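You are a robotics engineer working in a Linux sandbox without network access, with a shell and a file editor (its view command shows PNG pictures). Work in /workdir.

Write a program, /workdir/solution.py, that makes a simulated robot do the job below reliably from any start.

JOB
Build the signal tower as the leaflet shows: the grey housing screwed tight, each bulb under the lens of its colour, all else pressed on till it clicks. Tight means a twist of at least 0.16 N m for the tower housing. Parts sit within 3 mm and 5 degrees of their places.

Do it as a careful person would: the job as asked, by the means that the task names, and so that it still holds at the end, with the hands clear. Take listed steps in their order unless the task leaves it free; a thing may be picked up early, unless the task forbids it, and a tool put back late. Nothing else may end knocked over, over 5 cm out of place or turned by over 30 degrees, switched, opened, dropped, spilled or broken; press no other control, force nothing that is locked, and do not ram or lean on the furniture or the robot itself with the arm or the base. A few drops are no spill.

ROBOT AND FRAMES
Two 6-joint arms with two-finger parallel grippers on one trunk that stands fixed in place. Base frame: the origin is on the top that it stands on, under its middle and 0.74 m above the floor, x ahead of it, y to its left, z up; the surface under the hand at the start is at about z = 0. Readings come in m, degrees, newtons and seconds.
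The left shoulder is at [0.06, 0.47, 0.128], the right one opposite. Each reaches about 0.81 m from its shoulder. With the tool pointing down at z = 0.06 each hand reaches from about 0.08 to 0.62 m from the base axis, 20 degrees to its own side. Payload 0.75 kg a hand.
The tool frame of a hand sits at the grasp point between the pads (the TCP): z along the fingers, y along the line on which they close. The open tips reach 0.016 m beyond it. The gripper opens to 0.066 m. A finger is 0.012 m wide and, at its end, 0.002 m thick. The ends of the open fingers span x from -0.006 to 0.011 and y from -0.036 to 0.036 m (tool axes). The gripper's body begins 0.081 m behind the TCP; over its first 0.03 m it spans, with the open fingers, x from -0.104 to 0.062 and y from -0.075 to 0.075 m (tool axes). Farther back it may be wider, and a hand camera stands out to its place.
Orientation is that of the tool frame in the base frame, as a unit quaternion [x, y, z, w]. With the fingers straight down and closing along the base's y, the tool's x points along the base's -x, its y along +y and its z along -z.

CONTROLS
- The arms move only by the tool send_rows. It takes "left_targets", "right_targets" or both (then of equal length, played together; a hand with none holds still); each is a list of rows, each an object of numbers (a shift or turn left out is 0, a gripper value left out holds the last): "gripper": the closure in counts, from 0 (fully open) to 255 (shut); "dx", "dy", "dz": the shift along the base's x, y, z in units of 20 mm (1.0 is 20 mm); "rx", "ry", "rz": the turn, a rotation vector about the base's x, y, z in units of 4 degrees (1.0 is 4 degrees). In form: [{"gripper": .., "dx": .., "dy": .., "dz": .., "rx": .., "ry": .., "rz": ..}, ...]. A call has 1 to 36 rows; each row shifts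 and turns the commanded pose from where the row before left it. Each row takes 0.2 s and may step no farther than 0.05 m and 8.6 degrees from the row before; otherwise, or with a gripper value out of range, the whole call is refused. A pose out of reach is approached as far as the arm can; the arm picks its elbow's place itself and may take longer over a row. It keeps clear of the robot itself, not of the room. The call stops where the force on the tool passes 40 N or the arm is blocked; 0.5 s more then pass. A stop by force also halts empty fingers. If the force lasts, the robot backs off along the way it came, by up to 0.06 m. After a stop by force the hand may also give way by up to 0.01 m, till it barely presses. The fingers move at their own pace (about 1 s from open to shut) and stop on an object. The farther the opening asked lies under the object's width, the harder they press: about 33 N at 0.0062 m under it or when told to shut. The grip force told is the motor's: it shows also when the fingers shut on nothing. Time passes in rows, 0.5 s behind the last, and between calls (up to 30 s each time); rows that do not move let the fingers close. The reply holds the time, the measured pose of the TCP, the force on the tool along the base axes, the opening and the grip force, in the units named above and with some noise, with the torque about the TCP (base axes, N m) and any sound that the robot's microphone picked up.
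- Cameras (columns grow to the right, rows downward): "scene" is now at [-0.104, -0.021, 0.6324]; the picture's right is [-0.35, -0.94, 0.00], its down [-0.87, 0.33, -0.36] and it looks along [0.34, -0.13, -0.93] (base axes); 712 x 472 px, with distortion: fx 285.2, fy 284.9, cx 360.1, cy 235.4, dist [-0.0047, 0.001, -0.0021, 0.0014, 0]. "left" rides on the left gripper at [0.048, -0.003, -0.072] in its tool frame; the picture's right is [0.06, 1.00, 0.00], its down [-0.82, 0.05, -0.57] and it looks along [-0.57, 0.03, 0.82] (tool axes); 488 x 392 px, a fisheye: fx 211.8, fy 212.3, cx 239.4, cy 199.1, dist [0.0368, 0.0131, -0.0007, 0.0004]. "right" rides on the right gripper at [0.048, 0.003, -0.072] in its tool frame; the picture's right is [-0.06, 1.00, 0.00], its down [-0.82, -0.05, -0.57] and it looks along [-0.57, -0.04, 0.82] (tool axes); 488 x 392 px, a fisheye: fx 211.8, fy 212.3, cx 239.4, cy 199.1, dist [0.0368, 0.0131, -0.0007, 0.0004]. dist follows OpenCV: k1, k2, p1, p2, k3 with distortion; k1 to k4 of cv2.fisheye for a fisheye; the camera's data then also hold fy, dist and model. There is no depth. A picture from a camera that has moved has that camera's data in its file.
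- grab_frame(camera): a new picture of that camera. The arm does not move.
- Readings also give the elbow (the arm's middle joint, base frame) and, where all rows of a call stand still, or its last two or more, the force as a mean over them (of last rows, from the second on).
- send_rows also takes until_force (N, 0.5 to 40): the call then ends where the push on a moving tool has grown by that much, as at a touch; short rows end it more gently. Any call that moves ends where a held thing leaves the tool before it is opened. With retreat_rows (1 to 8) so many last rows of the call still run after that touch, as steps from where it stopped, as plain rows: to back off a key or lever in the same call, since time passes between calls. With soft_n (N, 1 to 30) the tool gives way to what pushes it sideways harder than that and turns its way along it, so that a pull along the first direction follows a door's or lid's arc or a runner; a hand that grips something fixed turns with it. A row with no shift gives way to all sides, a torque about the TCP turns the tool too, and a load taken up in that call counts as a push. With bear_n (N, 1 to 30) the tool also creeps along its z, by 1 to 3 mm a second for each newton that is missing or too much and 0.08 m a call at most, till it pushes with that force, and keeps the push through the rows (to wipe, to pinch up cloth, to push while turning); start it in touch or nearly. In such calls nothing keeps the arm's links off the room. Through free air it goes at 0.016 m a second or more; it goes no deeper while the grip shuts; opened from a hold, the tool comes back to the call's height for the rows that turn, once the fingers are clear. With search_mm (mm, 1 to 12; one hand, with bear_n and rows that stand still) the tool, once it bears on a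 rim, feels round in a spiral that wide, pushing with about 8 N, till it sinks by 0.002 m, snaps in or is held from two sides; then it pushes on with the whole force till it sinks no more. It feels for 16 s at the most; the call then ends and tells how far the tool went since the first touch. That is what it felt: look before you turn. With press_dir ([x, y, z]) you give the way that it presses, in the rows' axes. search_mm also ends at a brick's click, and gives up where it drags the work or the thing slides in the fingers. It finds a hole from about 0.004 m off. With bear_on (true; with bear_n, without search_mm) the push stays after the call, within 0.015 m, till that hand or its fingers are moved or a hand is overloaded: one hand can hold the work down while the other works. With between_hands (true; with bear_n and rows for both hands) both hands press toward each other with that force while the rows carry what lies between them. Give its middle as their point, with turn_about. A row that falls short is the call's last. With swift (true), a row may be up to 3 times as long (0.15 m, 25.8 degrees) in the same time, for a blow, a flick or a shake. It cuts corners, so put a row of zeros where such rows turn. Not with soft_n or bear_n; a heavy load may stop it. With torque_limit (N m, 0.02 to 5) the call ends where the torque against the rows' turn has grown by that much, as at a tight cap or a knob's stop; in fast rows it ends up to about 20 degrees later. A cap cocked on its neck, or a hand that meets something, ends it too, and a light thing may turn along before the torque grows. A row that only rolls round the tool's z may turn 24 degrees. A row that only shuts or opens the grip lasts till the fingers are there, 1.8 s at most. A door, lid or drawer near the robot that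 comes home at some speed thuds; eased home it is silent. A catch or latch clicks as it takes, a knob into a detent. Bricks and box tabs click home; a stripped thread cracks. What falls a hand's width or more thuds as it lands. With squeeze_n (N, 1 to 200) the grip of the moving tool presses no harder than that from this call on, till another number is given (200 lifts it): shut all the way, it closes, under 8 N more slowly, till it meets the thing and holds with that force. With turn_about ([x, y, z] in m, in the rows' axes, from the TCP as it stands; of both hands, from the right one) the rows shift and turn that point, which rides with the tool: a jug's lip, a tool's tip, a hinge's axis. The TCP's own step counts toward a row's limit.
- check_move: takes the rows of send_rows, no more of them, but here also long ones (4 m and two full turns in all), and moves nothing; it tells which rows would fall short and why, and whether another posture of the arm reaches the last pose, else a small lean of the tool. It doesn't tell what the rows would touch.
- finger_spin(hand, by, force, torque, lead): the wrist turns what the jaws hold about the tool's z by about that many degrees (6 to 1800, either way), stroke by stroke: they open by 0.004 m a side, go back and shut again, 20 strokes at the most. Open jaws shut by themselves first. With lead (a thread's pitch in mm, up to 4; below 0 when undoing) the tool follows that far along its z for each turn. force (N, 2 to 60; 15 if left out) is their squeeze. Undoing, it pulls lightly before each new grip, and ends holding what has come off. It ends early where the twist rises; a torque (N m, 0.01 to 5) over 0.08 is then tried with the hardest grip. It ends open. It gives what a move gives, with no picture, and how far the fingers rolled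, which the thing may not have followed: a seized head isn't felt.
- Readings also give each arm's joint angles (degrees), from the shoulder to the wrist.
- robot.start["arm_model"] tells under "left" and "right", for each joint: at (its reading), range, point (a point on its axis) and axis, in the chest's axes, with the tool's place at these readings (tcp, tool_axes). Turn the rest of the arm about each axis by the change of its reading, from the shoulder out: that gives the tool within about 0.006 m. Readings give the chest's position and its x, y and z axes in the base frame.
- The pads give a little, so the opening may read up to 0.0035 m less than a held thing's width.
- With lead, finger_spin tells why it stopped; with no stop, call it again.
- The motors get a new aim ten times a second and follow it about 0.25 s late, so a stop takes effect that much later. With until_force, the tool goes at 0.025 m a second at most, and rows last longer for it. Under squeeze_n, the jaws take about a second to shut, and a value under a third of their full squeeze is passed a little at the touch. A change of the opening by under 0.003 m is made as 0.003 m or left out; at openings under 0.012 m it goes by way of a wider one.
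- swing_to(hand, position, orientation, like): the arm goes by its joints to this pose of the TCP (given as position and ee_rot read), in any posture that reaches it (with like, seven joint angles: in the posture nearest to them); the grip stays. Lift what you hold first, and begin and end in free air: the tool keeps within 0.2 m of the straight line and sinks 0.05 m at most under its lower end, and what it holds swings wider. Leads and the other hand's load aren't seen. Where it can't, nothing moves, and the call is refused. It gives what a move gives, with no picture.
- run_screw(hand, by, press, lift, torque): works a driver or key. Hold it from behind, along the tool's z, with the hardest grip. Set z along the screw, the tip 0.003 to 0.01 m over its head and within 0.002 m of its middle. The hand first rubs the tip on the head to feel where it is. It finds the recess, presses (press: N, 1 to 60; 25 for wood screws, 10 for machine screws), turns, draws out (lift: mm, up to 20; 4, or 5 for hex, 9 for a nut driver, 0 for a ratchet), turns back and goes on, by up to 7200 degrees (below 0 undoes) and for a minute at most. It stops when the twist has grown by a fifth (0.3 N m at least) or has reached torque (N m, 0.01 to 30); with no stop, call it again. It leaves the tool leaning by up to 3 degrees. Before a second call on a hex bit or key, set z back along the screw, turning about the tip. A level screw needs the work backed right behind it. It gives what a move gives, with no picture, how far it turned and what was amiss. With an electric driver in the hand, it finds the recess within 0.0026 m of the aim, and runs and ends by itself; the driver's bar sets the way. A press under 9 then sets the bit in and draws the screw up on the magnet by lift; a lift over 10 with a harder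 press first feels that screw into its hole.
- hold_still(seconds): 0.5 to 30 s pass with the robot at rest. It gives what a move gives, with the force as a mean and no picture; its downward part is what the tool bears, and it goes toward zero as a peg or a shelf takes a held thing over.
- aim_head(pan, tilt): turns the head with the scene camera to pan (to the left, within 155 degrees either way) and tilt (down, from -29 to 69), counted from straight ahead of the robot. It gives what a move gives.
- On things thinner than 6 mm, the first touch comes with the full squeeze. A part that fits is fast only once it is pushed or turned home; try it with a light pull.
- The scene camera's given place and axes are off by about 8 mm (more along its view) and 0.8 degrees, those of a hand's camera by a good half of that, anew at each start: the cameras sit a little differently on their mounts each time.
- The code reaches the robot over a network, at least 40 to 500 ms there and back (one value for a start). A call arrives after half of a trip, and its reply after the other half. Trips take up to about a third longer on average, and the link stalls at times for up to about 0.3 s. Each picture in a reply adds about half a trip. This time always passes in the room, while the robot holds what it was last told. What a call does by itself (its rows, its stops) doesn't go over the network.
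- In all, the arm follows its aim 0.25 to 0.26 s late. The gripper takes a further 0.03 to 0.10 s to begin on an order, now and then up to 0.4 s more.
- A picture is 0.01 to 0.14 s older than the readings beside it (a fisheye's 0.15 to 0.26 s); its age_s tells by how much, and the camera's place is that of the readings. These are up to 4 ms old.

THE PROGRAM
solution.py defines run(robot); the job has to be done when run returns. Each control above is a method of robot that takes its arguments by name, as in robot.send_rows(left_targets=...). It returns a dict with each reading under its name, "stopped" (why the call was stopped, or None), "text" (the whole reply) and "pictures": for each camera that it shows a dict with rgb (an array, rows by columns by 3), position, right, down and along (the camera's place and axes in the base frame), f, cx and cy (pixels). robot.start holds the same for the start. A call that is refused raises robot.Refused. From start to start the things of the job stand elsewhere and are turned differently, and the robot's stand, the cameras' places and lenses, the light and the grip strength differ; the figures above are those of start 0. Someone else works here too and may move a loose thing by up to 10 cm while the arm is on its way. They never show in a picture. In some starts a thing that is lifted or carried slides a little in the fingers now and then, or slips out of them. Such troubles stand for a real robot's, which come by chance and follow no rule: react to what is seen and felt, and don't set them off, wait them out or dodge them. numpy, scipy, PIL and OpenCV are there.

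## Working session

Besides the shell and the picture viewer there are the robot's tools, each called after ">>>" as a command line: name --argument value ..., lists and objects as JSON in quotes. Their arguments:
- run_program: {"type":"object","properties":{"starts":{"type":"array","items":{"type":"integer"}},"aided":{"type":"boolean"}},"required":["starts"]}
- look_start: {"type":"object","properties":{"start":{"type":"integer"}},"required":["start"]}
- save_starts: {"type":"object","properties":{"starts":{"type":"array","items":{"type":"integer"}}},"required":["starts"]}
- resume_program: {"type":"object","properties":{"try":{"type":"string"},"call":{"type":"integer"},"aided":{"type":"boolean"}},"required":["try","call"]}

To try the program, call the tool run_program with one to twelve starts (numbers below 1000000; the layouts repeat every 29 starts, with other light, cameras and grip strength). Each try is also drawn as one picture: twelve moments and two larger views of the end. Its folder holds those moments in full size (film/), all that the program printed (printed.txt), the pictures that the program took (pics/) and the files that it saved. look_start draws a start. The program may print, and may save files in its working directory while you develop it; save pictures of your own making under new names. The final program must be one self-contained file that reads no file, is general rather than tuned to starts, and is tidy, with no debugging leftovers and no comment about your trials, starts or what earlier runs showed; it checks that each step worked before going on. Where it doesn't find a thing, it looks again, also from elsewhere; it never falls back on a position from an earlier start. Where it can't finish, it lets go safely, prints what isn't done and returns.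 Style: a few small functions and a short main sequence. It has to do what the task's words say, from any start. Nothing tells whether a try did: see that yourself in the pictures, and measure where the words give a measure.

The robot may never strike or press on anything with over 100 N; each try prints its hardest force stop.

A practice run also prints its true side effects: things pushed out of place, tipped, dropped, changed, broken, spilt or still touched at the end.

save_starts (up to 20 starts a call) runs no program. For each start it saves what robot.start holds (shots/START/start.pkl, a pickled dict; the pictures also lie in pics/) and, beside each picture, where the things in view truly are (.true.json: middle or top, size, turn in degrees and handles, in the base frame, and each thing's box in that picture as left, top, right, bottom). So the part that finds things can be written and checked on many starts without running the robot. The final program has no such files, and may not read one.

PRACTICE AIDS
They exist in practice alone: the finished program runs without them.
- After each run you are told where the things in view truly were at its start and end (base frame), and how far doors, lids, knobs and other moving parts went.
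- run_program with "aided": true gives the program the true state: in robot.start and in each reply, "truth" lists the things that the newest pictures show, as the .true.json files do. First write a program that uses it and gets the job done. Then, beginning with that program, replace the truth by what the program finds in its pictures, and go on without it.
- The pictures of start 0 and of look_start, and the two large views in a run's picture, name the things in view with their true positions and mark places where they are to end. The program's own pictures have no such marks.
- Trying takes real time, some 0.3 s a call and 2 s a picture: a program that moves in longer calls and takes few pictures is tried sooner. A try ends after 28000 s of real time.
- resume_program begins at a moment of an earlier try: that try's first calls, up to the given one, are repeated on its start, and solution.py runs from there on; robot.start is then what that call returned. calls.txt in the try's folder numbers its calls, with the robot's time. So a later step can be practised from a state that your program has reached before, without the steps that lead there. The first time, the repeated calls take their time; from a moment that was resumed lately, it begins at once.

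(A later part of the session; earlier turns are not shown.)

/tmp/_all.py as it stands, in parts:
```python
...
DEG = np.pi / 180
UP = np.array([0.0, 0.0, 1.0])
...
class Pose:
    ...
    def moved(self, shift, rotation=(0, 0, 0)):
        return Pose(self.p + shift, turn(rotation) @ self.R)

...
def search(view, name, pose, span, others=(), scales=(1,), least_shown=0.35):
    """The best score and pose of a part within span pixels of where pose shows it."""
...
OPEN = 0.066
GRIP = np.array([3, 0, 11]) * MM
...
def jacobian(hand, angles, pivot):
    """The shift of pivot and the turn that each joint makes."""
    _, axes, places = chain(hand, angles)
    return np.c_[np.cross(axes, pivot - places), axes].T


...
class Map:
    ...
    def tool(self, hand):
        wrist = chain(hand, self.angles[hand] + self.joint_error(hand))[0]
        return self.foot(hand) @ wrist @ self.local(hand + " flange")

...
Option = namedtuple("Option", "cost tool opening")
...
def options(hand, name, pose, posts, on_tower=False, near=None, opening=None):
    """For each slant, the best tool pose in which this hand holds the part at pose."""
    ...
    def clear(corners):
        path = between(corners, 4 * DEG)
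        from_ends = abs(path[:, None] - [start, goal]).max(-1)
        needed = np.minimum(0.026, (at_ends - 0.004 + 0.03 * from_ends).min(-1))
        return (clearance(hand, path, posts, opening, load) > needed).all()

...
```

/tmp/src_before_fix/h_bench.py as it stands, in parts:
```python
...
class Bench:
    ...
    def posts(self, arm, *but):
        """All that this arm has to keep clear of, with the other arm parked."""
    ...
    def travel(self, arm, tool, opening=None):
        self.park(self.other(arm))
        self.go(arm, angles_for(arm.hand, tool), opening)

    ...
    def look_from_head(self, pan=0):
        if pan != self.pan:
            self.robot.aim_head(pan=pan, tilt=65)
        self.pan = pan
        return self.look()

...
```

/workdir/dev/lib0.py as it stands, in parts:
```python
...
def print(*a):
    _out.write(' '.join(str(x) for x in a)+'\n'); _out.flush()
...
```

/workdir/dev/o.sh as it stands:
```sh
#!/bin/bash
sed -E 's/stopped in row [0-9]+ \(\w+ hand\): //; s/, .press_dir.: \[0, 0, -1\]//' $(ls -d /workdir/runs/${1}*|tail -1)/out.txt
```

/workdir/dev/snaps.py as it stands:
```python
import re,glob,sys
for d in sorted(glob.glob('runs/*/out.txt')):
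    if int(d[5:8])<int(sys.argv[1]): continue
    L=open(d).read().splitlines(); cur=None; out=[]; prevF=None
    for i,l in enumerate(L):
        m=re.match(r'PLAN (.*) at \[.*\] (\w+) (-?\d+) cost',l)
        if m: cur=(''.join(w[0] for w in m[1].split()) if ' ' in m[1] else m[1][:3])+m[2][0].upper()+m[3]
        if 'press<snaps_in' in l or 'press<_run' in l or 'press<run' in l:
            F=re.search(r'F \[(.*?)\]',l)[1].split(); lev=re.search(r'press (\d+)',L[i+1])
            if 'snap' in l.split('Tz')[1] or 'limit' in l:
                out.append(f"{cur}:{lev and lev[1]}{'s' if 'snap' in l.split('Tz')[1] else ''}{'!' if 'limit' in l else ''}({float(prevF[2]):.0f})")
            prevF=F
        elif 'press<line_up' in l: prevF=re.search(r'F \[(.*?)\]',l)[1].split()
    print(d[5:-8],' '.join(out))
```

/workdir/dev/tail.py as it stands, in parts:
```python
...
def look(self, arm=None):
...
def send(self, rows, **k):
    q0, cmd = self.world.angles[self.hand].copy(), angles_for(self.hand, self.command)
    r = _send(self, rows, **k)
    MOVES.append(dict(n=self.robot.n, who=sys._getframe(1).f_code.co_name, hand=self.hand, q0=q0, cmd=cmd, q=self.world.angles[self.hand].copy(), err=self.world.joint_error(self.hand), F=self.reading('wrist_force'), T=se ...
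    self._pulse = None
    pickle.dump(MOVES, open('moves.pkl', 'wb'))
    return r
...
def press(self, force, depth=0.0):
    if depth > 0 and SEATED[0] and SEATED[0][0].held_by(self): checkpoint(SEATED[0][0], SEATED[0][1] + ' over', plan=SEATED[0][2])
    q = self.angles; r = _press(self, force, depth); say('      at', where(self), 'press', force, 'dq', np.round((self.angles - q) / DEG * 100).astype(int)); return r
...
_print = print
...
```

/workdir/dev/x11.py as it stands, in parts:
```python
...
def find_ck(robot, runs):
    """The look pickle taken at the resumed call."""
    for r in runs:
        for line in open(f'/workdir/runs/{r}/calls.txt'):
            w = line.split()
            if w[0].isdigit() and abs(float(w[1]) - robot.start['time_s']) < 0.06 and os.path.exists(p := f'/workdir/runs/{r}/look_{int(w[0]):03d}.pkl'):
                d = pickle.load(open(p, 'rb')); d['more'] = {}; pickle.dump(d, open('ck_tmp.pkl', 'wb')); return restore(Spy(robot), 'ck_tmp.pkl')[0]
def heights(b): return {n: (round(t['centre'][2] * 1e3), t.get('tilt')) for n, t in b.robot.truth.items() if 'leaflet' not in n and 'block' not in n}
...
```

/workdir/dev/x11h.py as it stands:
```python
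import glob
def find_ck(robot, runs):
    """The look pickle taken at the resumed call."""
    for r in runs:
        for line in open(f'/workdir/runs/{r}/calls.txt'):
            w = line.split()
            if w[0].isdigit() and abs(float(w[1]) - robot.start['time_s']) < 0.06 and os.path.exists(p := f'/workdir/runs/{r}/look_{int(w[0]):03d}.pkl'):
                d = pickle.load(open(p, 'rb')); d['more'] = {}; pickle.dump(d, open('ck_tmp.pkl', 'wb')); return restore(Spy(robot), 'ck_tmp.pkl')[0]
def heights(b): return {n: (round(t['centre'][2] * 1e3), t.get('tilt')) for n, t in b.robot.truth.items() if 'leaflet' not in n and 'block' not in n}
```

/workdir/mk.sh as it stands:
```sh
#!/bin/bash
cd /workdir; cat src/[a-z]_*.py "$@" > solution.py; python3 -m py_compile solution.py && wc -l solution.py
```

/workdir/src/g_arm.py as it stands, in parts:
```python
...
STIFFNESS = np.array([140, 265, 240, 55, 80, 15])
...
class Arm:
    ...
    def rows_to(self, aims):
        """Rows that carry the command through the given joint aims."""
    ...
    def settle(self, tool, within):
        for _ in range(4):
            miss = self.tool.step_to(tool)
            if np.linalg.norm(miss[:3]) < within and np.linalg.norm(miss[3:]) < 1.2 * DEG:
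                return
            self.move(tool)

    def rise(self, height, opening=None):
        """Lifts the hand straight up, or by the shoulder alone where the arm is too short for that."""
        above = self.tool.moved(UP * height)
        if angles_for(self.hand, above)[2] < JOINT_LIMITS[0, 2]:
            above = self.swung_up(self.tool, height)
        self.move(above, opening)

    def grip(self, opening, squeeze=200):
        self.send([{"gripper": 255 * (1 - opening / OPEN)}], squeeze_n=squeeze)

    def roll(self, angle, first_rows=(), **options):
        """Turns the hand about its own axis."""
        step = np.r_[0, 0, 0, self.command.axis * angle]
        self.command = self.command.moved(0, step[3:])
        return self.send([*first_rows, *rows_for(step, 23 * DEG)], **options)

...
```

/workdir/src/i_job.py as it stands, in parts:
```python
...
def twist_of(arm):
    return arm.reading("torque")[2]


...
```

```bash
cd /workdir && dev/o.sh 046 | cut -c1-200 | grep -v "^ *at"; dev/o.sh 045 | grep -v "^ *at" | cut -c1-120 | head -22; dev/o.sh 045 | grep -c heard;  dev/o.sh 044 | grep  heard
```

```text
  #343 LOOK scene 0.2s rl:0.99 yl:0.99 gl:0.88 cov:0.82[-5.3  0.8 -1.6]tilt 0.4/0.0 buz:0.99 hou:0.96 bas:0.98
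  #344 t600 l 17r follow<go  F [ 1.3 -1.6  1.6] Tz -0.01 w 66.0 
      miss [0.4 0.3 1.1] dq [ -9 -18   3  31 -11 -42] q [-74  -5  87   0  83   1] sync [-0.1 -0.   0.2 -0.  -0.   0.3]
  #345 LOOK left 0.2s rl:0.71 yl:0.75 cov:0.85[-5.4  0.8 -1.5]tilt 0.4/0.0 buz:0.88 bas:0.79 fin:0.91
  #346 t603 l 7r follow<move  F [-0.5  1.4 -0.9] Tz -0.02 w 66.0 
      miss [-0.   1.6 -2.8] dq [  6  -7  56   0 -18  -1] q [-74  -5  97   0  73   1] sync 
  #347 t605 l 4r follow<move  F [ 0.3 -1.3 -0.4] Tz 0.00 w 66.0 
      miss [-0.5 -0.5 -1.2] dq [-16   6  17  15 -26  -2] q [-74  -5  97   0  73   1] sync 
  #348 t606 l 3r follow<move  F [-0.7 -0.6 -0.8] Tz 0.00 w 66.0 
      miss [-0.  -0.4  0.3] dq [  6   0  -5 -15  -4   0] q [-74  -5  97   0  73   1] sync 
  #349 t608 l 1r grip<<module>  F [ 0.2 -2.7  2.2] Tz -0.01 w 48.7 
  #350 t609 l 2r press<run  F [0.6 0.7 8.2] Tz -0.03 w 48.7 
  #351 t610 l 2r press<run  F [ 0.2 -1.3 -4.9] Tz -0.01 w 48.7 
  #352 t611 l 2r press<run  F [ 1.4 -6.2 -0.7] Tz 0.01 w 48.7 
  #353 t612 l 2r press<run  F [ 1.  -1.6 -5.7] Tz 0.02 w 48.7 
  #354 LOOK left 0.2s rl:0.81 yl:0.80 buz:0.96 hou:0.54 bas:0.80
  #355 t614 l 2r press<run  F [ 0.2 -0.1  3.2] Tz -0.02 w 48.7  heard: snap, snap, snap
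  #356 t616 l 2r press<run  F [-1.1  1.8  7.3] Tz 0.00 w 48.7 
  #357 t617 l 1r grip<<module>  F [-0.4 -0.6  3. ] Tz -0.06 w 65.8 
  #358 t619 l 7r follow<move  F [ 0.9 -2.8  1.1] Tz 0.00 w 65.8 
      miss [ 1.1 -0.6  0.1] dq [  2  37 -49  21  43 -23] q [-74  -4  87   0  83   1] sync 
  #344 LOOK scene 0.2s rl:0.98 yl:0.99 gl:0.88 cov:1.00[ 2.7 -0.5 -1.1]tilt 0.2/0.0 buz:0.97 hou:0.96 bas:0.98
  #345 t563 l 17r follow<go  F [-0.9  1.6 -3.6] Tz 0.03 w 65.7 
      miss [-0.5 -0.3  0.5] dq [ 15  42 -66 -46  79  17] q [-73  -4  86  -1  83   2] sync 
  #346 LOOK left 0.2s rl:0.79 yl:0.87 cov:0.83[ 2.7 -0.5 -1.2]tilt 0.2/0.0 buz:0.93 bas:0.94 fin:0.87
  #347 t565 l 7r follow<move  F [ 0.5 -2.5  0.2] Tz -0.02 w 65.7 
      miss [-0.2 -0.3 -1. ] dq [  8  14   1 -25   1  11] q [-73  -4  96  -1  73   2] sync 
  #348 t567 l 3r follow<move  F [ 0.4 -1.7 -0.2] Tz 0.00 w 65.7 
      miss [ 0.5  0.  -0.2] dq [ 11  10 -11  -9  14  12] q [-73  -4  96  -1  73   2] sync 
  #349 t568 l 1r grip<<module>  F [-0.8  1.7 -0.6] Tz -0.02 w 48.6 
  #350 t570 l 2r press<run  F [-0.4  2.5  4.5] Tz -0.01 w 48.6 
  #351 t571 l 2r press<run  F [ 1.5 -1.9 -4.8] Tz -0.03 w 48.6 
  #352 t572 l 2r press<run  F [ 2.2 -7.4 -1.8] Tz 0.01 w 48.6 
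  #353 t573 l 2r press<run  F [ 0.  -3.4 -3.6] Tz 0.00 w 48.6 
  #354 LOOK left 0.2s rl:0.82 yl:0.81 gl:0.88 buz:0.98 hou:0.52 bas:0.82
  #355 t574 l 2r press<run  F [-0.8  0.7  0.3] Tz 0.03 w 48.6 
  #356 t576 l 2r press<run  F [0.1 2.1 5.3] Tz -0.04 w 48.6 
  #357 t577 l 2r press<run  F [-0.9 -0.4  9.7] Tz -0.02 w 48.6 
  #358 t578 l 2r press<run  F [ 1.4 -4.1 20.1] Tz -0.03 w 48.6 
  #359 t579 l 2r press<run  F [ 3.5 -8.4 27.3] Tz -0.01 w 48.6 
  #360 t580 l 2r press<run  F [ 1.2 -4.7 29.6] Tz -0.03 w 48.6 
  #361 t581 l 2r press<run  F [-1.2  2.9  1.9] Tz -0.01 w 48.6 
  #362 t582 l 2r press<run  F [-0.4  0.2 -5.9] Tz 0.01 w 48.6 
0
```

```bash
cd /workdir && for r in 040_start2064 040_start2068; do f=$(ls runs/$r/look_*.pkl | tail -1); n=$(echo $f | sed 's/.*look_//;s/.pkl//'); echo $r $n; done
cat dev/x11h.py > dev/x11.py; cat >> dev/x11.py <<'E'
def run(robot):
    b = find_ck(robot, ['039_start2044', '039_start2049', '040_start2083', '040_start2084', '040_start2086', '040_start2064', '040_start2068']); b.look_from_head(); found = {}
    def step(f):
        arm.heard.clear(); s = arm.press(f)
        row.append('%g:%.1f%s%s' % (round(f), (arm.tool.p[2] - z0) * 1e3, ''.join(h[0].upper() for h in arm.heard), '!' * bool(s))); return s
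    def truth():
        b.look_from_head(); H = heights(b)
        row.append(str([H.get(n, ('-',))[0] for n in ('green lens', 'yellow lens', 'red lens', 'tower buzzer', 'tower cover')]).replace(' ', ''))
    try:
        seat = b.seat('cover')
        option, arm = min([(o, a) for a in b.arms.values() for o in options(a.hand, 'cover', seat, b.posts(a, *b.tower), True).values()], key=lambda c: c[0].cost)
        b.travel(arm, option.tool.moved(UP * 0.05), OPEN); b.look(arm)
        arm.settle(option.tool, 0.001); arm.grip(0); arm.press(5); z0 = arm.tool.p[2]; _print(arm.heard)
        for need in (1.2, 1.2, 3, 6, 1.2):
            row = []
            for k in (0.1, 1, 2, 3, 4, 5, 6, 8, 10, 12, 14, 17, 20, 24, 28):
                if step(-k) or (arm.tool.p[2] - z0) * 1e3 > need: break
            truth()
            for f in (2, 5, 8, 14, 20, 26):
                if step(f): break
            step(5); truth(); _print(*row)
        arm.heard.clear(); arm.grip(OPEN); arm.rise(0.05); _print(arm.heard)
    except Trouble as e: _print('Stopped', e)
E
./mk.sh dev/tail.py dev/x11.py
```

```text
040_start2064 326
040_start2068 314
2041 solution.py
```

>>> resume_program --try "039_start2044" --call 344 --aided true

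```text
start 2044: the program ran to its end; ended at 635 s after 71 calls; force stops 0; side effects: none; picture: runs/047_start2044/film.png
truly, at the start (base frame, m): tower housing middle [0.355, 0.201, 0.023], turned 133.0 degrees; green bulb middle [0.157, 0.165, 0.008], turned -61.0 degrees; green lens middle [0.306, -0.144, 0.023], turned 50.0 degrees; yellow bulb middle [0.274, 0.255, 0.008], turned -54.0 degrees; yellow lens middle [0.297, 0.087, 0.023], turned -77.0 degrees; red bulb middle [0.364, 0.285, 0.008], turned -61.0 degrees; red lens middle [0.236, -0.005, 0.023], turned 117.0 degrees; tower buzzer middle [0.135, 0.275, 0.016], turned -150.0 degrees; tower cover middle [0.197, -0.287, 0.009], turned 147.0 degrees; signal tower leaflet middle [0.523, 0.01, 0.133], turned -87.0 degrees; bulb block middle [0.244, 0.281, 0.008], turned -101.0 degrees
truly, at the end (base frame, m): tower housing middle [0.17, 0.1, 0.045], turned -149.0 degrees; green lens middle [0.17, 0.1, 0.085], turned 20.0 degrees; yellow lens middle [0.17, 0.1, 0.126], turned -108.0 degrees; red lens middle [0.17, 0.1, 0.166], turned 98.0 degrees; tower buzzer middle [0.17, 0.1, 0.199], turned -69.0 degrees; tower cover middle [0.17, 0.1, 0.218], turned 25.0 degrees; bulb block middle [0.243, 0.281, 0.008], turned -102.0 degrees; signal tower leaflet middle [0.523, 0.01, 0.133], turned -87.0 degrees
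[]
0:0.2 -1:0.4 -2:2.2 [85,127,167,200,219] 2:1.4 5:1.3 8:1.1 14:0.9 20:0.1 26:-0.1 5:-0.3 [85,125,165,198,217]
0:-0.2 -1:1.7 [85,127,167,200,219] 2:1.9 5:0.9 8:0.8 14:0.6 20:-0.1 26:-0.2 5:-0.1 [85,125,165,198,217]
0:-0.0 -1:0.9 -2:2.0 -3:3.0 -4:4.6 [85,130,170,203,222] 2:4.1 5:1.1 8:0.9 14:0.4 20:-0.2 26:-0.2 5:-0.1 [85,125,165,198,217]
0:-0.0 -1:1.4 -2:1.7 -3:2.7 -4:3.8 -5:5.3 -6:7.4 [85,132,172,205,225] 2:5.5 5:2.5 8:0.9 14:0.4 20:0.2 26:0.1 5:0.3 [85,126,165,199,218]
0:1.4 [85,126,166,199,219] 2:1.3 5:1.2 8:1.0 14:0.4 20:0.3 26:0.1 5:0.5 [85,126,165,199,218]
[]
```

>>> resume_program --try "040_start2084" --call 343 --aided true

```text
start 2084: the program ran to its end; ended at 693 s after 83 calls; force stops 0; side effects: none; picture: runs/048_start2084/film.png
truly, at the start (base frame, m): tower housing middle [0.308, -0.066, 0.023], turned 74.0 degrees; green bulb middle [0.256, 0.298, 0.008], turned 94.0 degrees; green lens middle [0.285, 0.013, 0.023], turned -7.0 degrees; yellow bulb middle [0.319, 0.306, 0.008], turned -7.0 degrees; yellow lens middle [0.297, 0.502, 0.023], turned 70.0 degrees; red bulb middle [0.225, 0.199, 0.008], turned -135.0 degrees; red lens middle [0.304, 0.118, 0.023], turned 131.0 degrees; tower buzzer middle [0.327, 0.377, 0.016], turned -172.0 degrees; tower cover middle [0.124, -0.191, 0.009], turned 64.0 degrees; signal tower leaflet middle [0.507, 0.02, 0.133], turned -87.0 degrees; bulb block middle [0.19, 0.315, 0.008], turned -90.0 degrees
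truly, at the end (base frame, m): tower housing middle [0.17, 0.1, 0.045], turned 59.0 degrees; green lens middle [0.172, 0.083, 0.087], turned -22.0 degrees; yellow lens middle [0.175, 0.064, 0.122], turned -17.0 degrees; red lens middle [0.178, 0.044, 0.157], turned 92.0 degrees; tower buzzer middle [0.18, 0.029, 0.186], turned 135.0 degrees; tower cover middle [0.182, 0.019, 0.202], turned 40.0 degrees; bulb block middle [0.19, 0.315, 0.008], turned -90.0 degrees; signal tower leaflet middle [0.507, 0.02, 0.133], turned -87.0 degrees
[]
0:-0.0 -1:0.3 -2:1.9 [87,127,167,200,219] 2:1.0 5:0.9 8:0.8 14:-0.4 20:-0.4S 26:-0.5 5:-0.3 [85,125,165,198,217]
0:-0.2 -1:-0.2 -2:-0.2 -3:0.1P -4:4.3P [85,125,165,198,221] 2:3.1 5:0.9 8:0.7 14:-0.5S 20:-0.6S 26:-0.7 5:-0.8P [85,125,165,198,217]
0:-0.7 -1:-0.4 -2:1.6 -3:2.0 -4:2.5 -5:3.6 [89,129,169,202,221] 2:1.0 5:0.5 8:0.3 14:-0.1 20:-0.8 26:-0.9 5:-1.0 [85,125,165,198,217]
0:-0.9 -1:-0.6 -2:1.0 -3:1.4 -4:1.6 -5:3.5 -6:5.8 -8:9.4 [95,135,175,208,227] 2:4.9 5:0.1 8:-0.1 14:-0.3 20:-1.3 26:-1.4S 5:-1.5P [85,125,165,198,217]
0:-1.3 -1:0.0 -2:0.4 -3:0.6 -4:1.0 -5:4.2 [92,132,172,205,224] 2:3.4 5:3.4 8:3.4 14:3.3 20:3.3 26:2.7 5:2.8 [90,130,170,203,222]
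['pop']
```

>>> resume_program --try "040_start2064" --call 326 --aided true

```text
start 2064: the program ran to its end; ended at 650 s after 80 calls; force stops 1, the hardest at 40 N; side effects: none; picture: runs/049_start2064/film.png
truly, at the start (base frame, m): tower housing middle [0.3, -0.199, 0.023], turned -157.0 degrees; green bulb middle [0.22, 0.166, 0.008], turned -87.0 degrees; green lens middle [0.197, -0.037, 0.023], turned -10.0 degrees; yellow bulb middle [0.291, 0.186, 0.008], turned -42.0 degrees; yellow lens middle [0.381, 0.153, 0.023], turned 144.0 degrees; red bulb middle [0.206, 0.455, 0.008], turned -133.0 degrees; red lens middle [0.357, -0.01, 0.023], turned -177.0 degrees; tower buzzer middle [0.062, 0.187, 0.016], turned 82.0 degrees; tower cover middle [0.122, -0.173, 0.009], turned 3.0 degrees; signal tower leaflet middle [0.538, -0.039, 0.133], turned -87.0 degrees; bulb block middle [0.19, 0.315, 0.008], turned -90.0 degrees
truly, at the end (base frame, m): tower housing middle [0.17, 0.1, 0.045], turned 132.0 degrees; green lens middle [0.17, 0.1, 0.085], turned -9.0 degrees; yellow lens middle [0.17, 0.101, 0.125], turned 100.0 degrees; red lens middle [0.17, 0.101, 0.165], turned 153.0 degrees; tower buzzer middle [0.17, 0.101, 0.198], turned 97.0 degrees; tower cover middle [0.17, 0.101, 0.217], turned 3.0 degrees; bulb block middle [0.19, 0.315, 0.008], turned -90.0 degrees; signal tower leaflet middle [0.538, -0.039, 0.133], turned -87.0 degrees
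[]
0:-0.0 -1:-0.0 -2:0.1 -3:-0.0 -4:0.1 -5:0.1 -6:0.1 -8:0.1 -10:10.6P [85,125,165,198,228] 2:6.8 5:3.9 8:1.6PP 14:0.8S 20:-0.2S 26:-0.3 5:-0.2 [85,125,165,198,217]
0:-0.2 -1:2.4 [87,127,167,200,219] 2:1.9 5:0.8 8:0.6 14:0.6 20:0.4 26:-0.3 5:-0.2 [85,125,165,198,217]
0:-0.1 -1:2.1 -2:2.5 -3:3.6 [89,129,169,202,221] 2:2.1 5:1.0 8:0.8 14:0.7 20:0.5 26:-0.5 5:-0.3 [85,125,165,198,217]
0:-0.1 -1:2.2 -2:2.4 -3:3.8 -4:4.7 -5:5.8 -6:6.9 [92,132,172,206,225] 2:3.5 5:0.5 8:0.4 14:0.3 20:0.1 26:-0.4 5:-0.3 [85,125,165,198,217]
0:-0.3 -1:1.5 [87,127,167,200,219] 2:0.7 5:0.5 8:0.4 14:0.4 20:0.2 26:-0.8 5:-0.7 [85,125,165,198,217]
[]
```

```bash
cd /workdir && python3 dev/snaps.py 039 2>/dev/null | head -14; cat dev/x11h.py > dev/x11.py; cat >> dev/x11.py <<'E'
def run(robot):
    b = find_ck(robot, ['039_start2044', '039_start2049', '040_start2083', '040_start2084', '040_start2086', '040_start2064', '040_start2068']); b.look_from_head(); found = {}
    def note(tag, s=None):
        d = (arm.tool @ GRIP - p0) * 1e3
        row.append('%s(%.1f,%.1f,%.1f)%s%s' % (tag, *d, ''.join(h[0].upper() for h in arm.heard), '!' * bool(s))); arm.heard.clear(); return s
    def side(f):
        J = jacobian(arm.hand, arm.angles, arm.tool @ GRIP)[:2]
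        return arm.send(arm.rows_to(np.linspace(arm.aims, arm.aims + J.T @ f / STIFFNESS, 3)[1:]))
    try:
        seat = b.seat('cover')
        option, arm = min([(o, a) for a in b.arms.values() for o in options(a.hand, 'cover', seat, b.posts(a, *b.tower), True).values()], key=lambda c: c[0].cost)
        b.travel(arm, option.tool.moved(UP * 0.05), OPEN); b.look(arm)
        arm.settle(option.tool, 0.001); p0 = arm.tool @ GRIP; row = []; arm.grip(0); note('grip')
        for load in (5, 22):
            note(f'L{load}', arm.press(load))
            for r in (3, 6, 9):
                for a in (0, 180, 90, 270):
                    f = r * np.array([np.cos(a * DEG), np.sin(a * DEG)])
                    note(f'{r}@{a}', side(f)); note('0', side(-f))
                _print(*row); row = []
        note('L5', arm.press(5)); arm.grip(OPEN); note('open'); arm.rise(0.05); note('up'); _print(*row)
    except Trouble as e: _print('Stopped', e)
E
./mk.sh dev/tail.py dev/x11.py
```

```text
039_start2030 gbL-58:20s(18) glR30:20s(18) ybL-52:20s(18) ylL-15:20s(17) rbR58:26s(25) rlR-15:20s(19) buzL30:20s(17) covR-30:14s(10)
039_start2035 
039_start2036 gbL58:14s(13) glR45:26s!(21) ybL58:26s(22) ylL15:20s(22) rbL58:20s(20) rlL-15:20s(14) buzL0:26s(29) buzL0:5s(29) covL0:20s(18) covL0:5s(28)
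039_start2037 gbL-58:20s(21) glR-15:20s(14) ybL-58:26s(22) ylL15:20s(14) rbL58:20s(19) rlL-30:20s(19) buzL15:26s(24) buzL15:5s(28) covR30:20s(15)
039_start2040 gbR45:14s(13) glR-15:26s(19) ybR58:14s(17) ylL-15:20s(15) rbL58:20s(19) rlL15:26s!(27) buzR-30:14s(13) covR30:14s(13)
039_start2041 gbL58:14s(10) glR-15:20s(19) ybL58:20s(19) ylL0:20s(17) rbL58:26s(24) rlL15:20s(18) rlL15:5s(18) buzL-15:20s(18) buzL-15:5s(25) covR-30:20s(19)
039_start2042 gbL58:20s(20) glR-15:26s(21) ybL-52:20s(16) ylL0:26s(24) rbL-52:14s(13) rlL-15:20s(18) buzL30:20s(14) covR30:14s(19)
039_start2043 gbR58:5s(18) glR45:20s(15) ybL58:20s(18) ylL-15:20s(16) rbL58:20s(18) rlL-15:20s(19) buzL0:20s(17) covR-45:20s(17)
039_start2044 gbL58:14s(14) glL-30:20s(15) ybL-45:20s(14) ylL0:20s(16) rbL-52:14s(13) rlL0:20s(16) rlL0:5s(29) buzL15:14s(16) buzL15:32!(31) covR30:14s(18)
039_start2047 gbR58:14s(13) glR-15:14s(9) ybL-58:14s(15) ylR-30:26s(20) rbL-58:14s(16) rlL-15:26s(24) buzL0:20s(24) buzL0:5s(29) covR30:20s(19)
039_start2049 gbL-58:14s(13) glR-30:14s(11) ybL-52:20s(20) ylL0:26s(26) rbR-52:26s(25) rbR-52:32!(30) rlL-30:20s(22) buzL15:20s(19) covL-45:20s(18)
039_start2056 
040_start2064 gbL58:20s(21) glL0:26s(24) ybL58:14s(15) ylL-15:26s(27) rbL-52:20s(14) rbL-52:5s(22) rlL-15:20s(18) buzL0:26s(28) covL-30:20s(14)
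040_start2067 gbL58:26s(26) glR0:20s(18) ybL58:14s(16) ylL30:26s(22) rbL58:26s(28) rlR-15:26s(24) buzL-30:26s(27)
2040 solution.py
```

>>> resume_program --try "039_start2044" --call 344

```text
start 2044: the program ran to its end; ended at 627 s after 58 calls; force stops 0; side effects: none; picture: runs/050_start2044/film.png
truly, at the start (base frame, m): tower housing middle [0.355, 0.201, 0.023], turned 133.0 degrees; green bulb middle [0.157, 0.165, 0.008], turned -61.0 degrees; green lens middle [0.306, -0.144, 0.023], turned 50.0 degrees; yellow bulb middle [0.274, 0.255, 0.008], turned -54.0 degrees; yellow lens middle [0.297, 0.087, 0.023], turned -77.0 degrees; red bulb middle [0.364, 0.285, 0.008], turned -61.0 degrees; red lens middle [0.236, -0.005, 0.023], turned 117.0 degrees; tower buzzer middle [0.135, 0.275, 0.016], turned -150.0 degrees; tower cover middle [0.197, -0.287, 0.009], turned 147.0 degrees; signal tower leaflet middle [0.523, 0.01, 0.133], turned -87.0 degrees; bulb block middle [0.244, 0.281, 0.008], turned -101.0 degrees
truly, at the end (base frame, m): tower housing middle [0.17, 0.1, 0.045], turned -149.0 degrees; green lens middle [0.17, 0.1, 0.085], turned 20.0 degrees; yellow lens middle [0.17, 0.1, 0.125], turned -108.0 degrees; red lens middle [0.17, 0.1, 0.165], turned 98.0 degrees; tower buzzer middle [0.17, 0.1, 0.198], turned -69.0 degrees; tower cover middle [0.17, 0.1, 0.217], turned 25.0 degrees; bulb block middle [0.243, 0.281, 0.008], turned -102.0 degrees; signal tower leaflet middle [0.523, 0.01, 0.133], turned -87.0 degrees
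grip(-0.5,0.7,0.1) L5(-0.2,0.8,0.0) 3@0(-0.1,0.9,0.2) 0(-0.3,0.9,0.2) 3@180(-0.6,0.8,0.2) 0(-0.4,0.8,0.2) 3@90(-0.4,0.9,0.2) 0(-0.4,1.0,0.2) 3@270(-0.5,0.8,0.3) 0(-0.5,0.5,0.3)
6@0(0.2,0.7,0.2) 0(0.0,0.7,0.1) 6@180(-1.0,0.4,0.2) 0(-0.8,0.5,0.2) 6@90(-0.8,1.0,0.0) 0(-0.8,1.0,0.0) 6@270(-0.8,-0.7,0.2) 0(-0.7,-0.2,0.1)
9@0(0.4,0.3,0.0) 0(0.0,0.3,-0.1) 9@180(-1.3,0.2,-0.1) 0(-0.9,0.3,-0.1) 9@90(-1.0,2.7,0.1) 0(-1.1,2.6,0.1) 9@270(-0.4,-1.8,0.1) 0(-0.7,-1.4,0.4)
L22(-0.3,1.1,-0.7) 3@0(-0.0,1.3,-0.7) 0(-0.2,1.4,-0.7) 3@180(-0.4,1.4,-0.7) 0(-0.3,1.5,-0.8) 3@90(-0.2,1.6,-0.8) 0(-0.2,1.6,-0.7) 3@270(-0.2,1.5,-0.7) 0(-0.1,1.5,-0.8)
6@0(-0.3,1.5,-0.7) 0(-0.6,1.5,-0.8) 6@180(-0.9,1.4,-0.9) 0(-0.7,1.6,-1.0) 6@90(-0.6,1.8,-1.0) 0(-0.7,1.9,-1.0) 6@270(-0.6,1.3,-1.1) 0(-0.6,1.3,-1.2)
9@0(-0.0,1.5,-1.4) 0(-0.4,1.4,-1.6) 9@180(-1.7,1.5,-1.6) 0(-0.8,1.9,-1.9) 9@90(-0.6,3.8,-2.3) 0(-1.1,5.5,-2.5) 9@270(-0.9,1.5,-3.4) 0(-0.8,1.9,-3.5)
L5(-0.8,1.9,-3.4) open(-1.8,1.9,-5.1) up(-3.6,3.7,45.6)
```

>>> resume_program --try "040_start2084" --call 343

```text
start 2084: the program ran to its end; ended at 670 s after 59 calls; force stops 0; side effects: none; picture: runs/051_start2084/film.png
truly, at the start (base frame, m): tower housing middle [0.308, -0.066, 0.023], turned 74.0 degrees; green bulb middle [0.256, 0.298, 0.008], turned 94.0 degrees; green lens middle [0.285, 0.013, 0.023], turned -7.0 degrees; yellow bulb middle [0.319, 0.306, 0.008], turned -7.0 degrees; yellow lens middle [0.297, 0.502, 0.023], turned 70.0 degrees; red bulb middle [0.225, 0.199, 0.008], turned -135.0 degrees; red lens middle [0.304, 0.118, 0.023], turned 131.0 degrees; tower buzzer middle [0.327, 0.377, 0.016], turned -172.0 degrees; tower cover middle [0.124, -0.191, 0.009], turned 64.0 degrees; signal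 tower leaflet middle [0.507, 0.02, 0.133], turned -87.0 degrees; bulb block middle [0.19, 0.315, 0.008], turned -90.0 degrees
truly, at the end (base frame, m): tower housing middle [0.17, 0.1, 0.045], turned 59.0 degrees; green lens middle [0.17, 0.1, 0.085], turned -24.0 degrees; yellow lens middle [0.17, 0.1, 0.125], turned -19.0 degrees; red lens middle [0.17, 0.1, 0.165], turned 94.0 degrees; tower buzzer middle [0.17, 0.1, 0.198], turned 133.0 degrees; tower cover middle [0.17, 0.1, 0.217], turned 45.0 degrees; bulb block middle [0.19, 0.315, 0.008], turned -90.0 degrees; signal tower leaflet middle [0.507, 0.02, 0.133], turned -87.0 degrees
grip(0.1,-0.1,0.1) L5(0.2,-0.2,0.1) 3@0(1.0,-0.1,0.3) 0(0.9,-0.3,0.3) 3@180(0.2,-0.4,0.4) 0(0.6,-0.1,0.3) 3@90(0.5,0.1,0.3) 0(0.4,0.2,0.1) 3@270(0.3,-0.1,0.1) 0(0.2,-0.2,0.1)
6@0(1.2,0.5,0.1) 0(0.6,-0.2,0.1)S 6@180(-0.7,-0.4,0.2)P 0(0.1,-0.2,-0.1) 6@90(-0.2,1.5,-0.0) 0(0.1,1.3,-0.1) 6@270(0.2,-1.1,0.2) 0(0.5,-0.7,0.0)
9@0(1.5,0.3,0.0) 0(0.9,0.2,0.0) 9@180(-1.2,-0.8,-0.1) 0(-0.7,-0.4,-0.2) 9@90(-0.5,1.3,-0.1) 0(-0.1,1.2,-0.1)P 9@270(-0.1,-3.2,0.3)S 0(-0.1,-2.2,0.8)
L22(0.4,0.4,-0.8) 3@0(0.7,0.6,-0.7)S 0(0.5,0.6,-0.8) 3@180(0.1,0.5,-1.0)P 0(0.2,1.0,-1.0) 3@90(0.1,1.2,-1.3) 0(0.2,1.2,-1.5) 3@270(0.1,0.7,-1.8) 0(0.1,0.7,-2.0)
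6@0(0.8,1.4,-2.2) 0(0.5,1.1,-2.3) 6@180(-1.2,1.3,-2.6) 0(-0.6,2.0,-2.5)P 6@90(-0.3,2.8,-2.7) 0(-0.2,3.0,-3.0) 6@270(0.2,1.1,-3.3) 0(0.1,1.1,-3.3)S
9@0(2.5,2.9,-3.5)P 0(1.7,2.2,-4.2) 9@180(-1.9,2.0,-4.6) 0(-0.7,2.6,-4.7) 9@90(-0.4,6.2,-4.5) 0(-0.2,5.8,-4.4)S 9@270(0.3,1.4,-4.5) 0(-0.0,1.9,-4.8)
L5(0.5,2.2,-5.3)P open(0.4,2.0,-5.5) up(0.0,1.7,45.7)
```

```bash
cd /workdir && python3 - <<'E'
import pickle,glob,re
N=['tower housing','green lens','yellow lens','red lens','tower buzzer','tower cover']
for r in ('039_start2044','039_start2049','040_start2083','040_start2084','040_start2086','039_start2036','040_start2068'):
    ev=[(int(re.search(r'#(\d+)',l)[1]),''.join(w[0].upper() for w in re.findall('snap|pop',l.split('heard:')[1]))) for l in open(f'runs/{r}/out.txt') if 'heard' in l]
    last=None; cur={}
    for f in sorted(glob.glob(f'runs/{r}/look_*.pkl')):
        t=pickle.load(open(f,'rb'))['truth']
        for n,z in zip(N,(45,85,125,165,198,217)):
            if n in t and abs(t[n]['centre'][2]*1e3-z)<2.5 and 'tower housing' in {**t,**cur}: cur[n]=t[n]
        s=' '.join('%.0f/%.0f-%.0f'%(cur[n]['yaw'],cur[n]['foot_top_z'][0]*1e3,cur[n]['foot_top_z'][1]*1e3) for n in N[1:] if n in cur)
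        if s!=last: ev.append((int(f[-7:-4]),'['+s+']'))
        last=s
    print(r[-4:],' '.join(e for k,e in sorted(ev)[7:]))
E
```

```text
2044 S SP S [20/62-107 -107/102-147 99/142-187] SP [20/62-107 -108/102-147 98/142-187 -68/182-213] S [20/62-107 -108/102-147 98/142-187 -69/182-213 26/208-225] P S
2049 SP S S [-173/62-107 7/102-147 -98/142-187] S [-173/62-107 7/102-147 -98/142-187 17/183-214] S [-173/62-107 7/102-147 -98/142-187 17/183-214 164/209-226] PP S [-173/62-107 7/102-147 -98/142-187 17/182-213 164/208-225]
2083 S S [33/62-107 82/102-147 180/142-187] P SP S [33/62-107 82/102-147 180/142-187 -34/182-213] S [33/62-107 82/102-147 179/142-187 -35/182-213 -64/208-225]
2084 S S [-22/62-107 -17/102-147 96/142-187] S [-22/62-107 -17/102-147 96/142-187 135/183-214] S [-22/62-107 -17/102-147 96/142-187 135/183-214 47/209-226] PP S [-22/62-107 -17/102-147 96/142-187 135/182-213 47/208-225]
2086 S SP S [61/62-107 -169/102-147 179/142-187] SP [61/62-107 -169/102-147 179/142-187 -167/182-213] S [61/62-107 -169/102-147 179/142-187 -167/182-213 2/208-225]
2036 S S [80/62-107 96/102-147 -9/142-187] [80/62-107 96/102-147 -9/142-188] SPP SS [80/62-107 96/102-147 -9/142-187 -3/182-213] SP S [80/62-107 96/102-147 -9/142-187 -3/182-213 20/208-225]
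2068 S S [90/62-107 -95/102-147 -169/142-187] SPP SS [90/62-107 -95/102-147 -169/142-187 -159/182-213] S [90/62-107 -95/102-147 -169/142-187 -159/182-213 11/208-225]
```

```bash
cd /workdir && cat dev/x11h.py > dev/x11.py; cat >> dev/x11.py <<'E'
MODE = 'twist'
def run(robot):
    b = find_ck(robot, ['039_start2044', '039_start2049', '040_start2083', '040_start2084', '040_start2086', '040_start2064', '040_start2068']); b.look_from_head(); found = {}
    def note(tag, s=None):
        d = (arm.tool @ GRIP - p0) * 1e3
        row.append('%s(%.1f,%.1f,%.1f)%s%s' % (tag, *d, ''.join(h[0].upper() for h in arm.heard), '!' * bool(s))); arm.heard.clear(); return s
    try:
        seat = b.seat('cover')
        option, arm = min([(options(a.hand, 'cover', seat, b.posts(a, *b.tower), True).get(0, Option(99, 0, 0)), a) for a in b.arms.values()], key=lambda c: c[0].cost)
        b.travel(arm, option.tool.moved(UP * 0.05), OPEN); b.look(arm)
        p0 = option.tool @ GRIP
        for k in range(6):
            row = []; arm.settle(option.tool, 0.001); arm.grip(0, 8); note('grip')
            for _ in range(3): note('roll', arm.roll(8 * DEG)); row.append('%.2f' % twist_of(arm))
            arm.grip(OPEN); note('open'); b.look_from_head(); row.append(str([round(b.robot.truth[n]['yaw']) for n in ('green lens', 'yellow lens', 'red lens', 'tower buzzer', 'tower cover') if n in b.robot.truth])); _print(*row)
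        row = []; arm.rise(0.05); note('up'); _print(*row)
    except Trouble as e: _print('Stopped', e)
E
./mk.sh dev/tail.py dev/x11.py
```

```text
2035 solution.py
```

>>> resume_program --try "039_start2044" --call 344 --aided true

```text
start 2044: the program ran to its end; ended at 624 s after 51 calls; force stops 0; side effects: none; picture: runs/052_start2044/film.png
truly, at the start (base frame, m): tower housing middle [0.355, 0.201, 0.023], turned 133.0 degrees; green bulb middle [0.157, 0.165, 0.008], turned -61.0 degrees; green lens middle [0.306, -0.144, 0.023], turned 50.0 degrees; yellow bulb middle [0.274, 0.255, 0.008], turned -54.0 degrees; yellow lens middle [0.297, 0.087, 0.023], turned -77.0 degrees; red bulb middle [0.364, 0.285, 0.008], turned -61.0 degrees; red lens middle [0.236, -0.005, 0.023], turned 117.0 degrees; tower buzzer middle [0.135, 0.275, 0.016], turned -150.0 degrees; tower cover middle [0.197, -0.287, 0.009], turned 147.0 degrees; signal tower leaflet middle [0.523, 0.01, 0.133], turned -87.0 degrees; bulb block middle [0.244, 0.281, 0.008], turned -101.0 degrees
truly, at the end (base frame, m): tower housing middle [0.17, 0.1, 0.045], turned -149.0 degrees; green lens middle [0.17, 0.1, 0.085], turned 20.0 degrees; yellow lens middle [0.17, 0.1, 0.126], turned 110.0 degrees; red lens middle [0.17, 0.1, 0.166], turned -44.0 degrees; tower buzzer middle [0.17, 0.1, 0.199], turned 149.0 degrees; tower cover middle [0.17, 0.1, 0.218], turned -117.0 degrees; bulb block middle [0.243, 0.281, 0.008], turned -102.0 degrees; signal tower leaflet middle [0.523, 0.01, 0.133], turned -87.0 degrees
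grip(-0.7,0.1,-0.4) roll(-0.1,0.4,-0.4) 0.07 roll(-0.0,0.4,-0.4) 0.01 roll(-0.0,0.4,-0.4) 0.02 open(0.1,0.7,-0.3) [20, -131, 75, -92, 2]
grip(-0.3,0.1,0.2) roll(-0.2,0.2,0.1) 0.04 roll(-0.1,0.5,-0.2) -0.02 roll(-0.4,1.4,0.2) 0.02 open(-0.4,1.4,0.3) [20, -155, 51, -116, -22]
grip(-1.2,-0.3,0.3) roll(-1.2,0.2,0.4) -0.01 roll(-1.0,-0.1,0.6) 0.00 roll(-0.9,-0.1,0.7) 0.02 open(-0.6,0.1,0.6) [20, -179, 27, -140, -46]
grip(0.4,-0.3,0.5) roll(0.5,-0.2,0.5) 0.05 roll(0.6,-0.3,0.6) 0.06 roll(0.7,-0.3,0.6) 0.05 open(1.0,-0.2,0.6) [20, 157, 3, -164, -70]
grip(0.1,-0.5,0.0) roll(0.1,-0.6,0.0) 0.05 roll(0.3,-0.7,0.0) 0.02 roll(0.4,-0.6,-0.3) 0.06 open(0.6,-0.7,-0.3) [20, 134, -20, 173, -93]
grip(-0.6,-0.1,0.1) roll(-0.4,-0.0,0.0) 0.02 roll(-0.1,0.1,0.1) 0.02 roll(0.0,0.0,0.1) 0.07 open(0.1,0.0,-0.1) [20, 110, -44, 149, -117]
up(-0.6,0.9,48.4)
```

>>> resume_program --try "040_start2084" --call 343 --aided true

```text
start 2084: the program ran to its end; ended at 661 s after 49 calls; force stops 0; side effects: none; picture: runs/053_start2084/film.png
truly, at the start (base frame, m): tower housing middle [0.308, -0.066, 0.023], turned 74.0 degrees; green bulb middle [0.256, 0.298, 0.008], turned 94.0 degrees; green lens middle [0.285, 0.013, 0.023], turned -7.0 degrees; yellow bulb middle [0.319, 0.306, 0.008], turned -7.0 degrees; yellow lens middle [0.297, 0.502, 0.023], turned 70.0 degrees; red bulb middle [0.225, 0.199, 0.008], turned -135.0 degrees; red lens middle [0.304, 0.118, 0.023], turned 131.0 degrees; tower buzzer middle [0.327, 0.377, 0.016], turned -172.0 degrees; tower cover middle [0.124, -0.191, 0.009], turned 64.0 degrees; signal tower leaflet middle [0.507, 0.02, 0.133], turned -87.0 degrees; bulb block middle [0.19, 0.315, 0.008], turned -90.0 degrees
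truly, at the end (base frame, m): tower housing middle [0.17, 0.1, 0.045], turned 62.0 degrees; green lens middle [0.17, 0.1, 0.085], turned -98.0 degrees; yellow lens middle [0.17, 0.1, 0.125], turned -93.0 degrees; red lens middle [0.17, 0.1, 0.165], turned 10.0 degrees; tower buzzer middle [0.17, 0.1, 0.198], turned 33.0 degrees; tower cover middle [0.17, 0.1, 0.217], turned -86.0 degrees; bulb block middle [0.19, 0.315, 0.008], turned -90.0 degrees; signal tower leaflet middle [0.507, 0.02, 0.133], turned -87.0 degrees
grip(0.2,0.0,-0.1) roll(0.5,0.3,-0.0) 0.02 roll(0.9,0.3,0.0) 0.03 roll(1.2,0.5,0.2) 0.05 open(1.2,0.5,0.3) [-46, -41, 72, 111, 23]
grip(0.4,0.1,-0.1) roll(0.6,0.1,-0.0) 0.01 roll(0.9,0.4,-0.1) 0.04 roll(0.9,0.7,-0.1) 0.03 open(1.1,0.5,-0.0) [-70, -65, 48, 87, -1]
grip(0.6,-0.1,0.5) roll(0.7,-0.5,0.4) 0.06 roll(0.8,-0.1,0.5) 0.03 roll(0.9,0.1,0.8) 0.00 open(0.4,-0.1,0.8)S [-90, -85, 27, 65, -23]
grip(0.3,-0.2,0.6) roll(0.4,-0.2,0.6) 0.11 roll(0.5,-0.1,0.5) 0.09 roll(0.3,-0.5,0.6) 0.08 open(0.7,-0.1,0.8) [-92, -88, 22, 56, -41]
grip(0.3,0.7,-0.1) roll(0.4,0.9,-0.0) 0.07 roll(0.4,0.7,0.1) 0.09 roll(0.3,0.5,0.1) 0.13 open(0.5,0.4,0.2) [-95, -91, 16, 45, -63]
grip(0.3,0.0,0.7) roll(0.4,0.2,0.7) 0.09 roll(0.3,0.3,0.6) 0.08 roll(0.5,0.3,0.7) 0.06 open(0.5,0.2,0.8) [-98, -93, 10, 33, -86]
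up(0.7,0.5,51.2)
```

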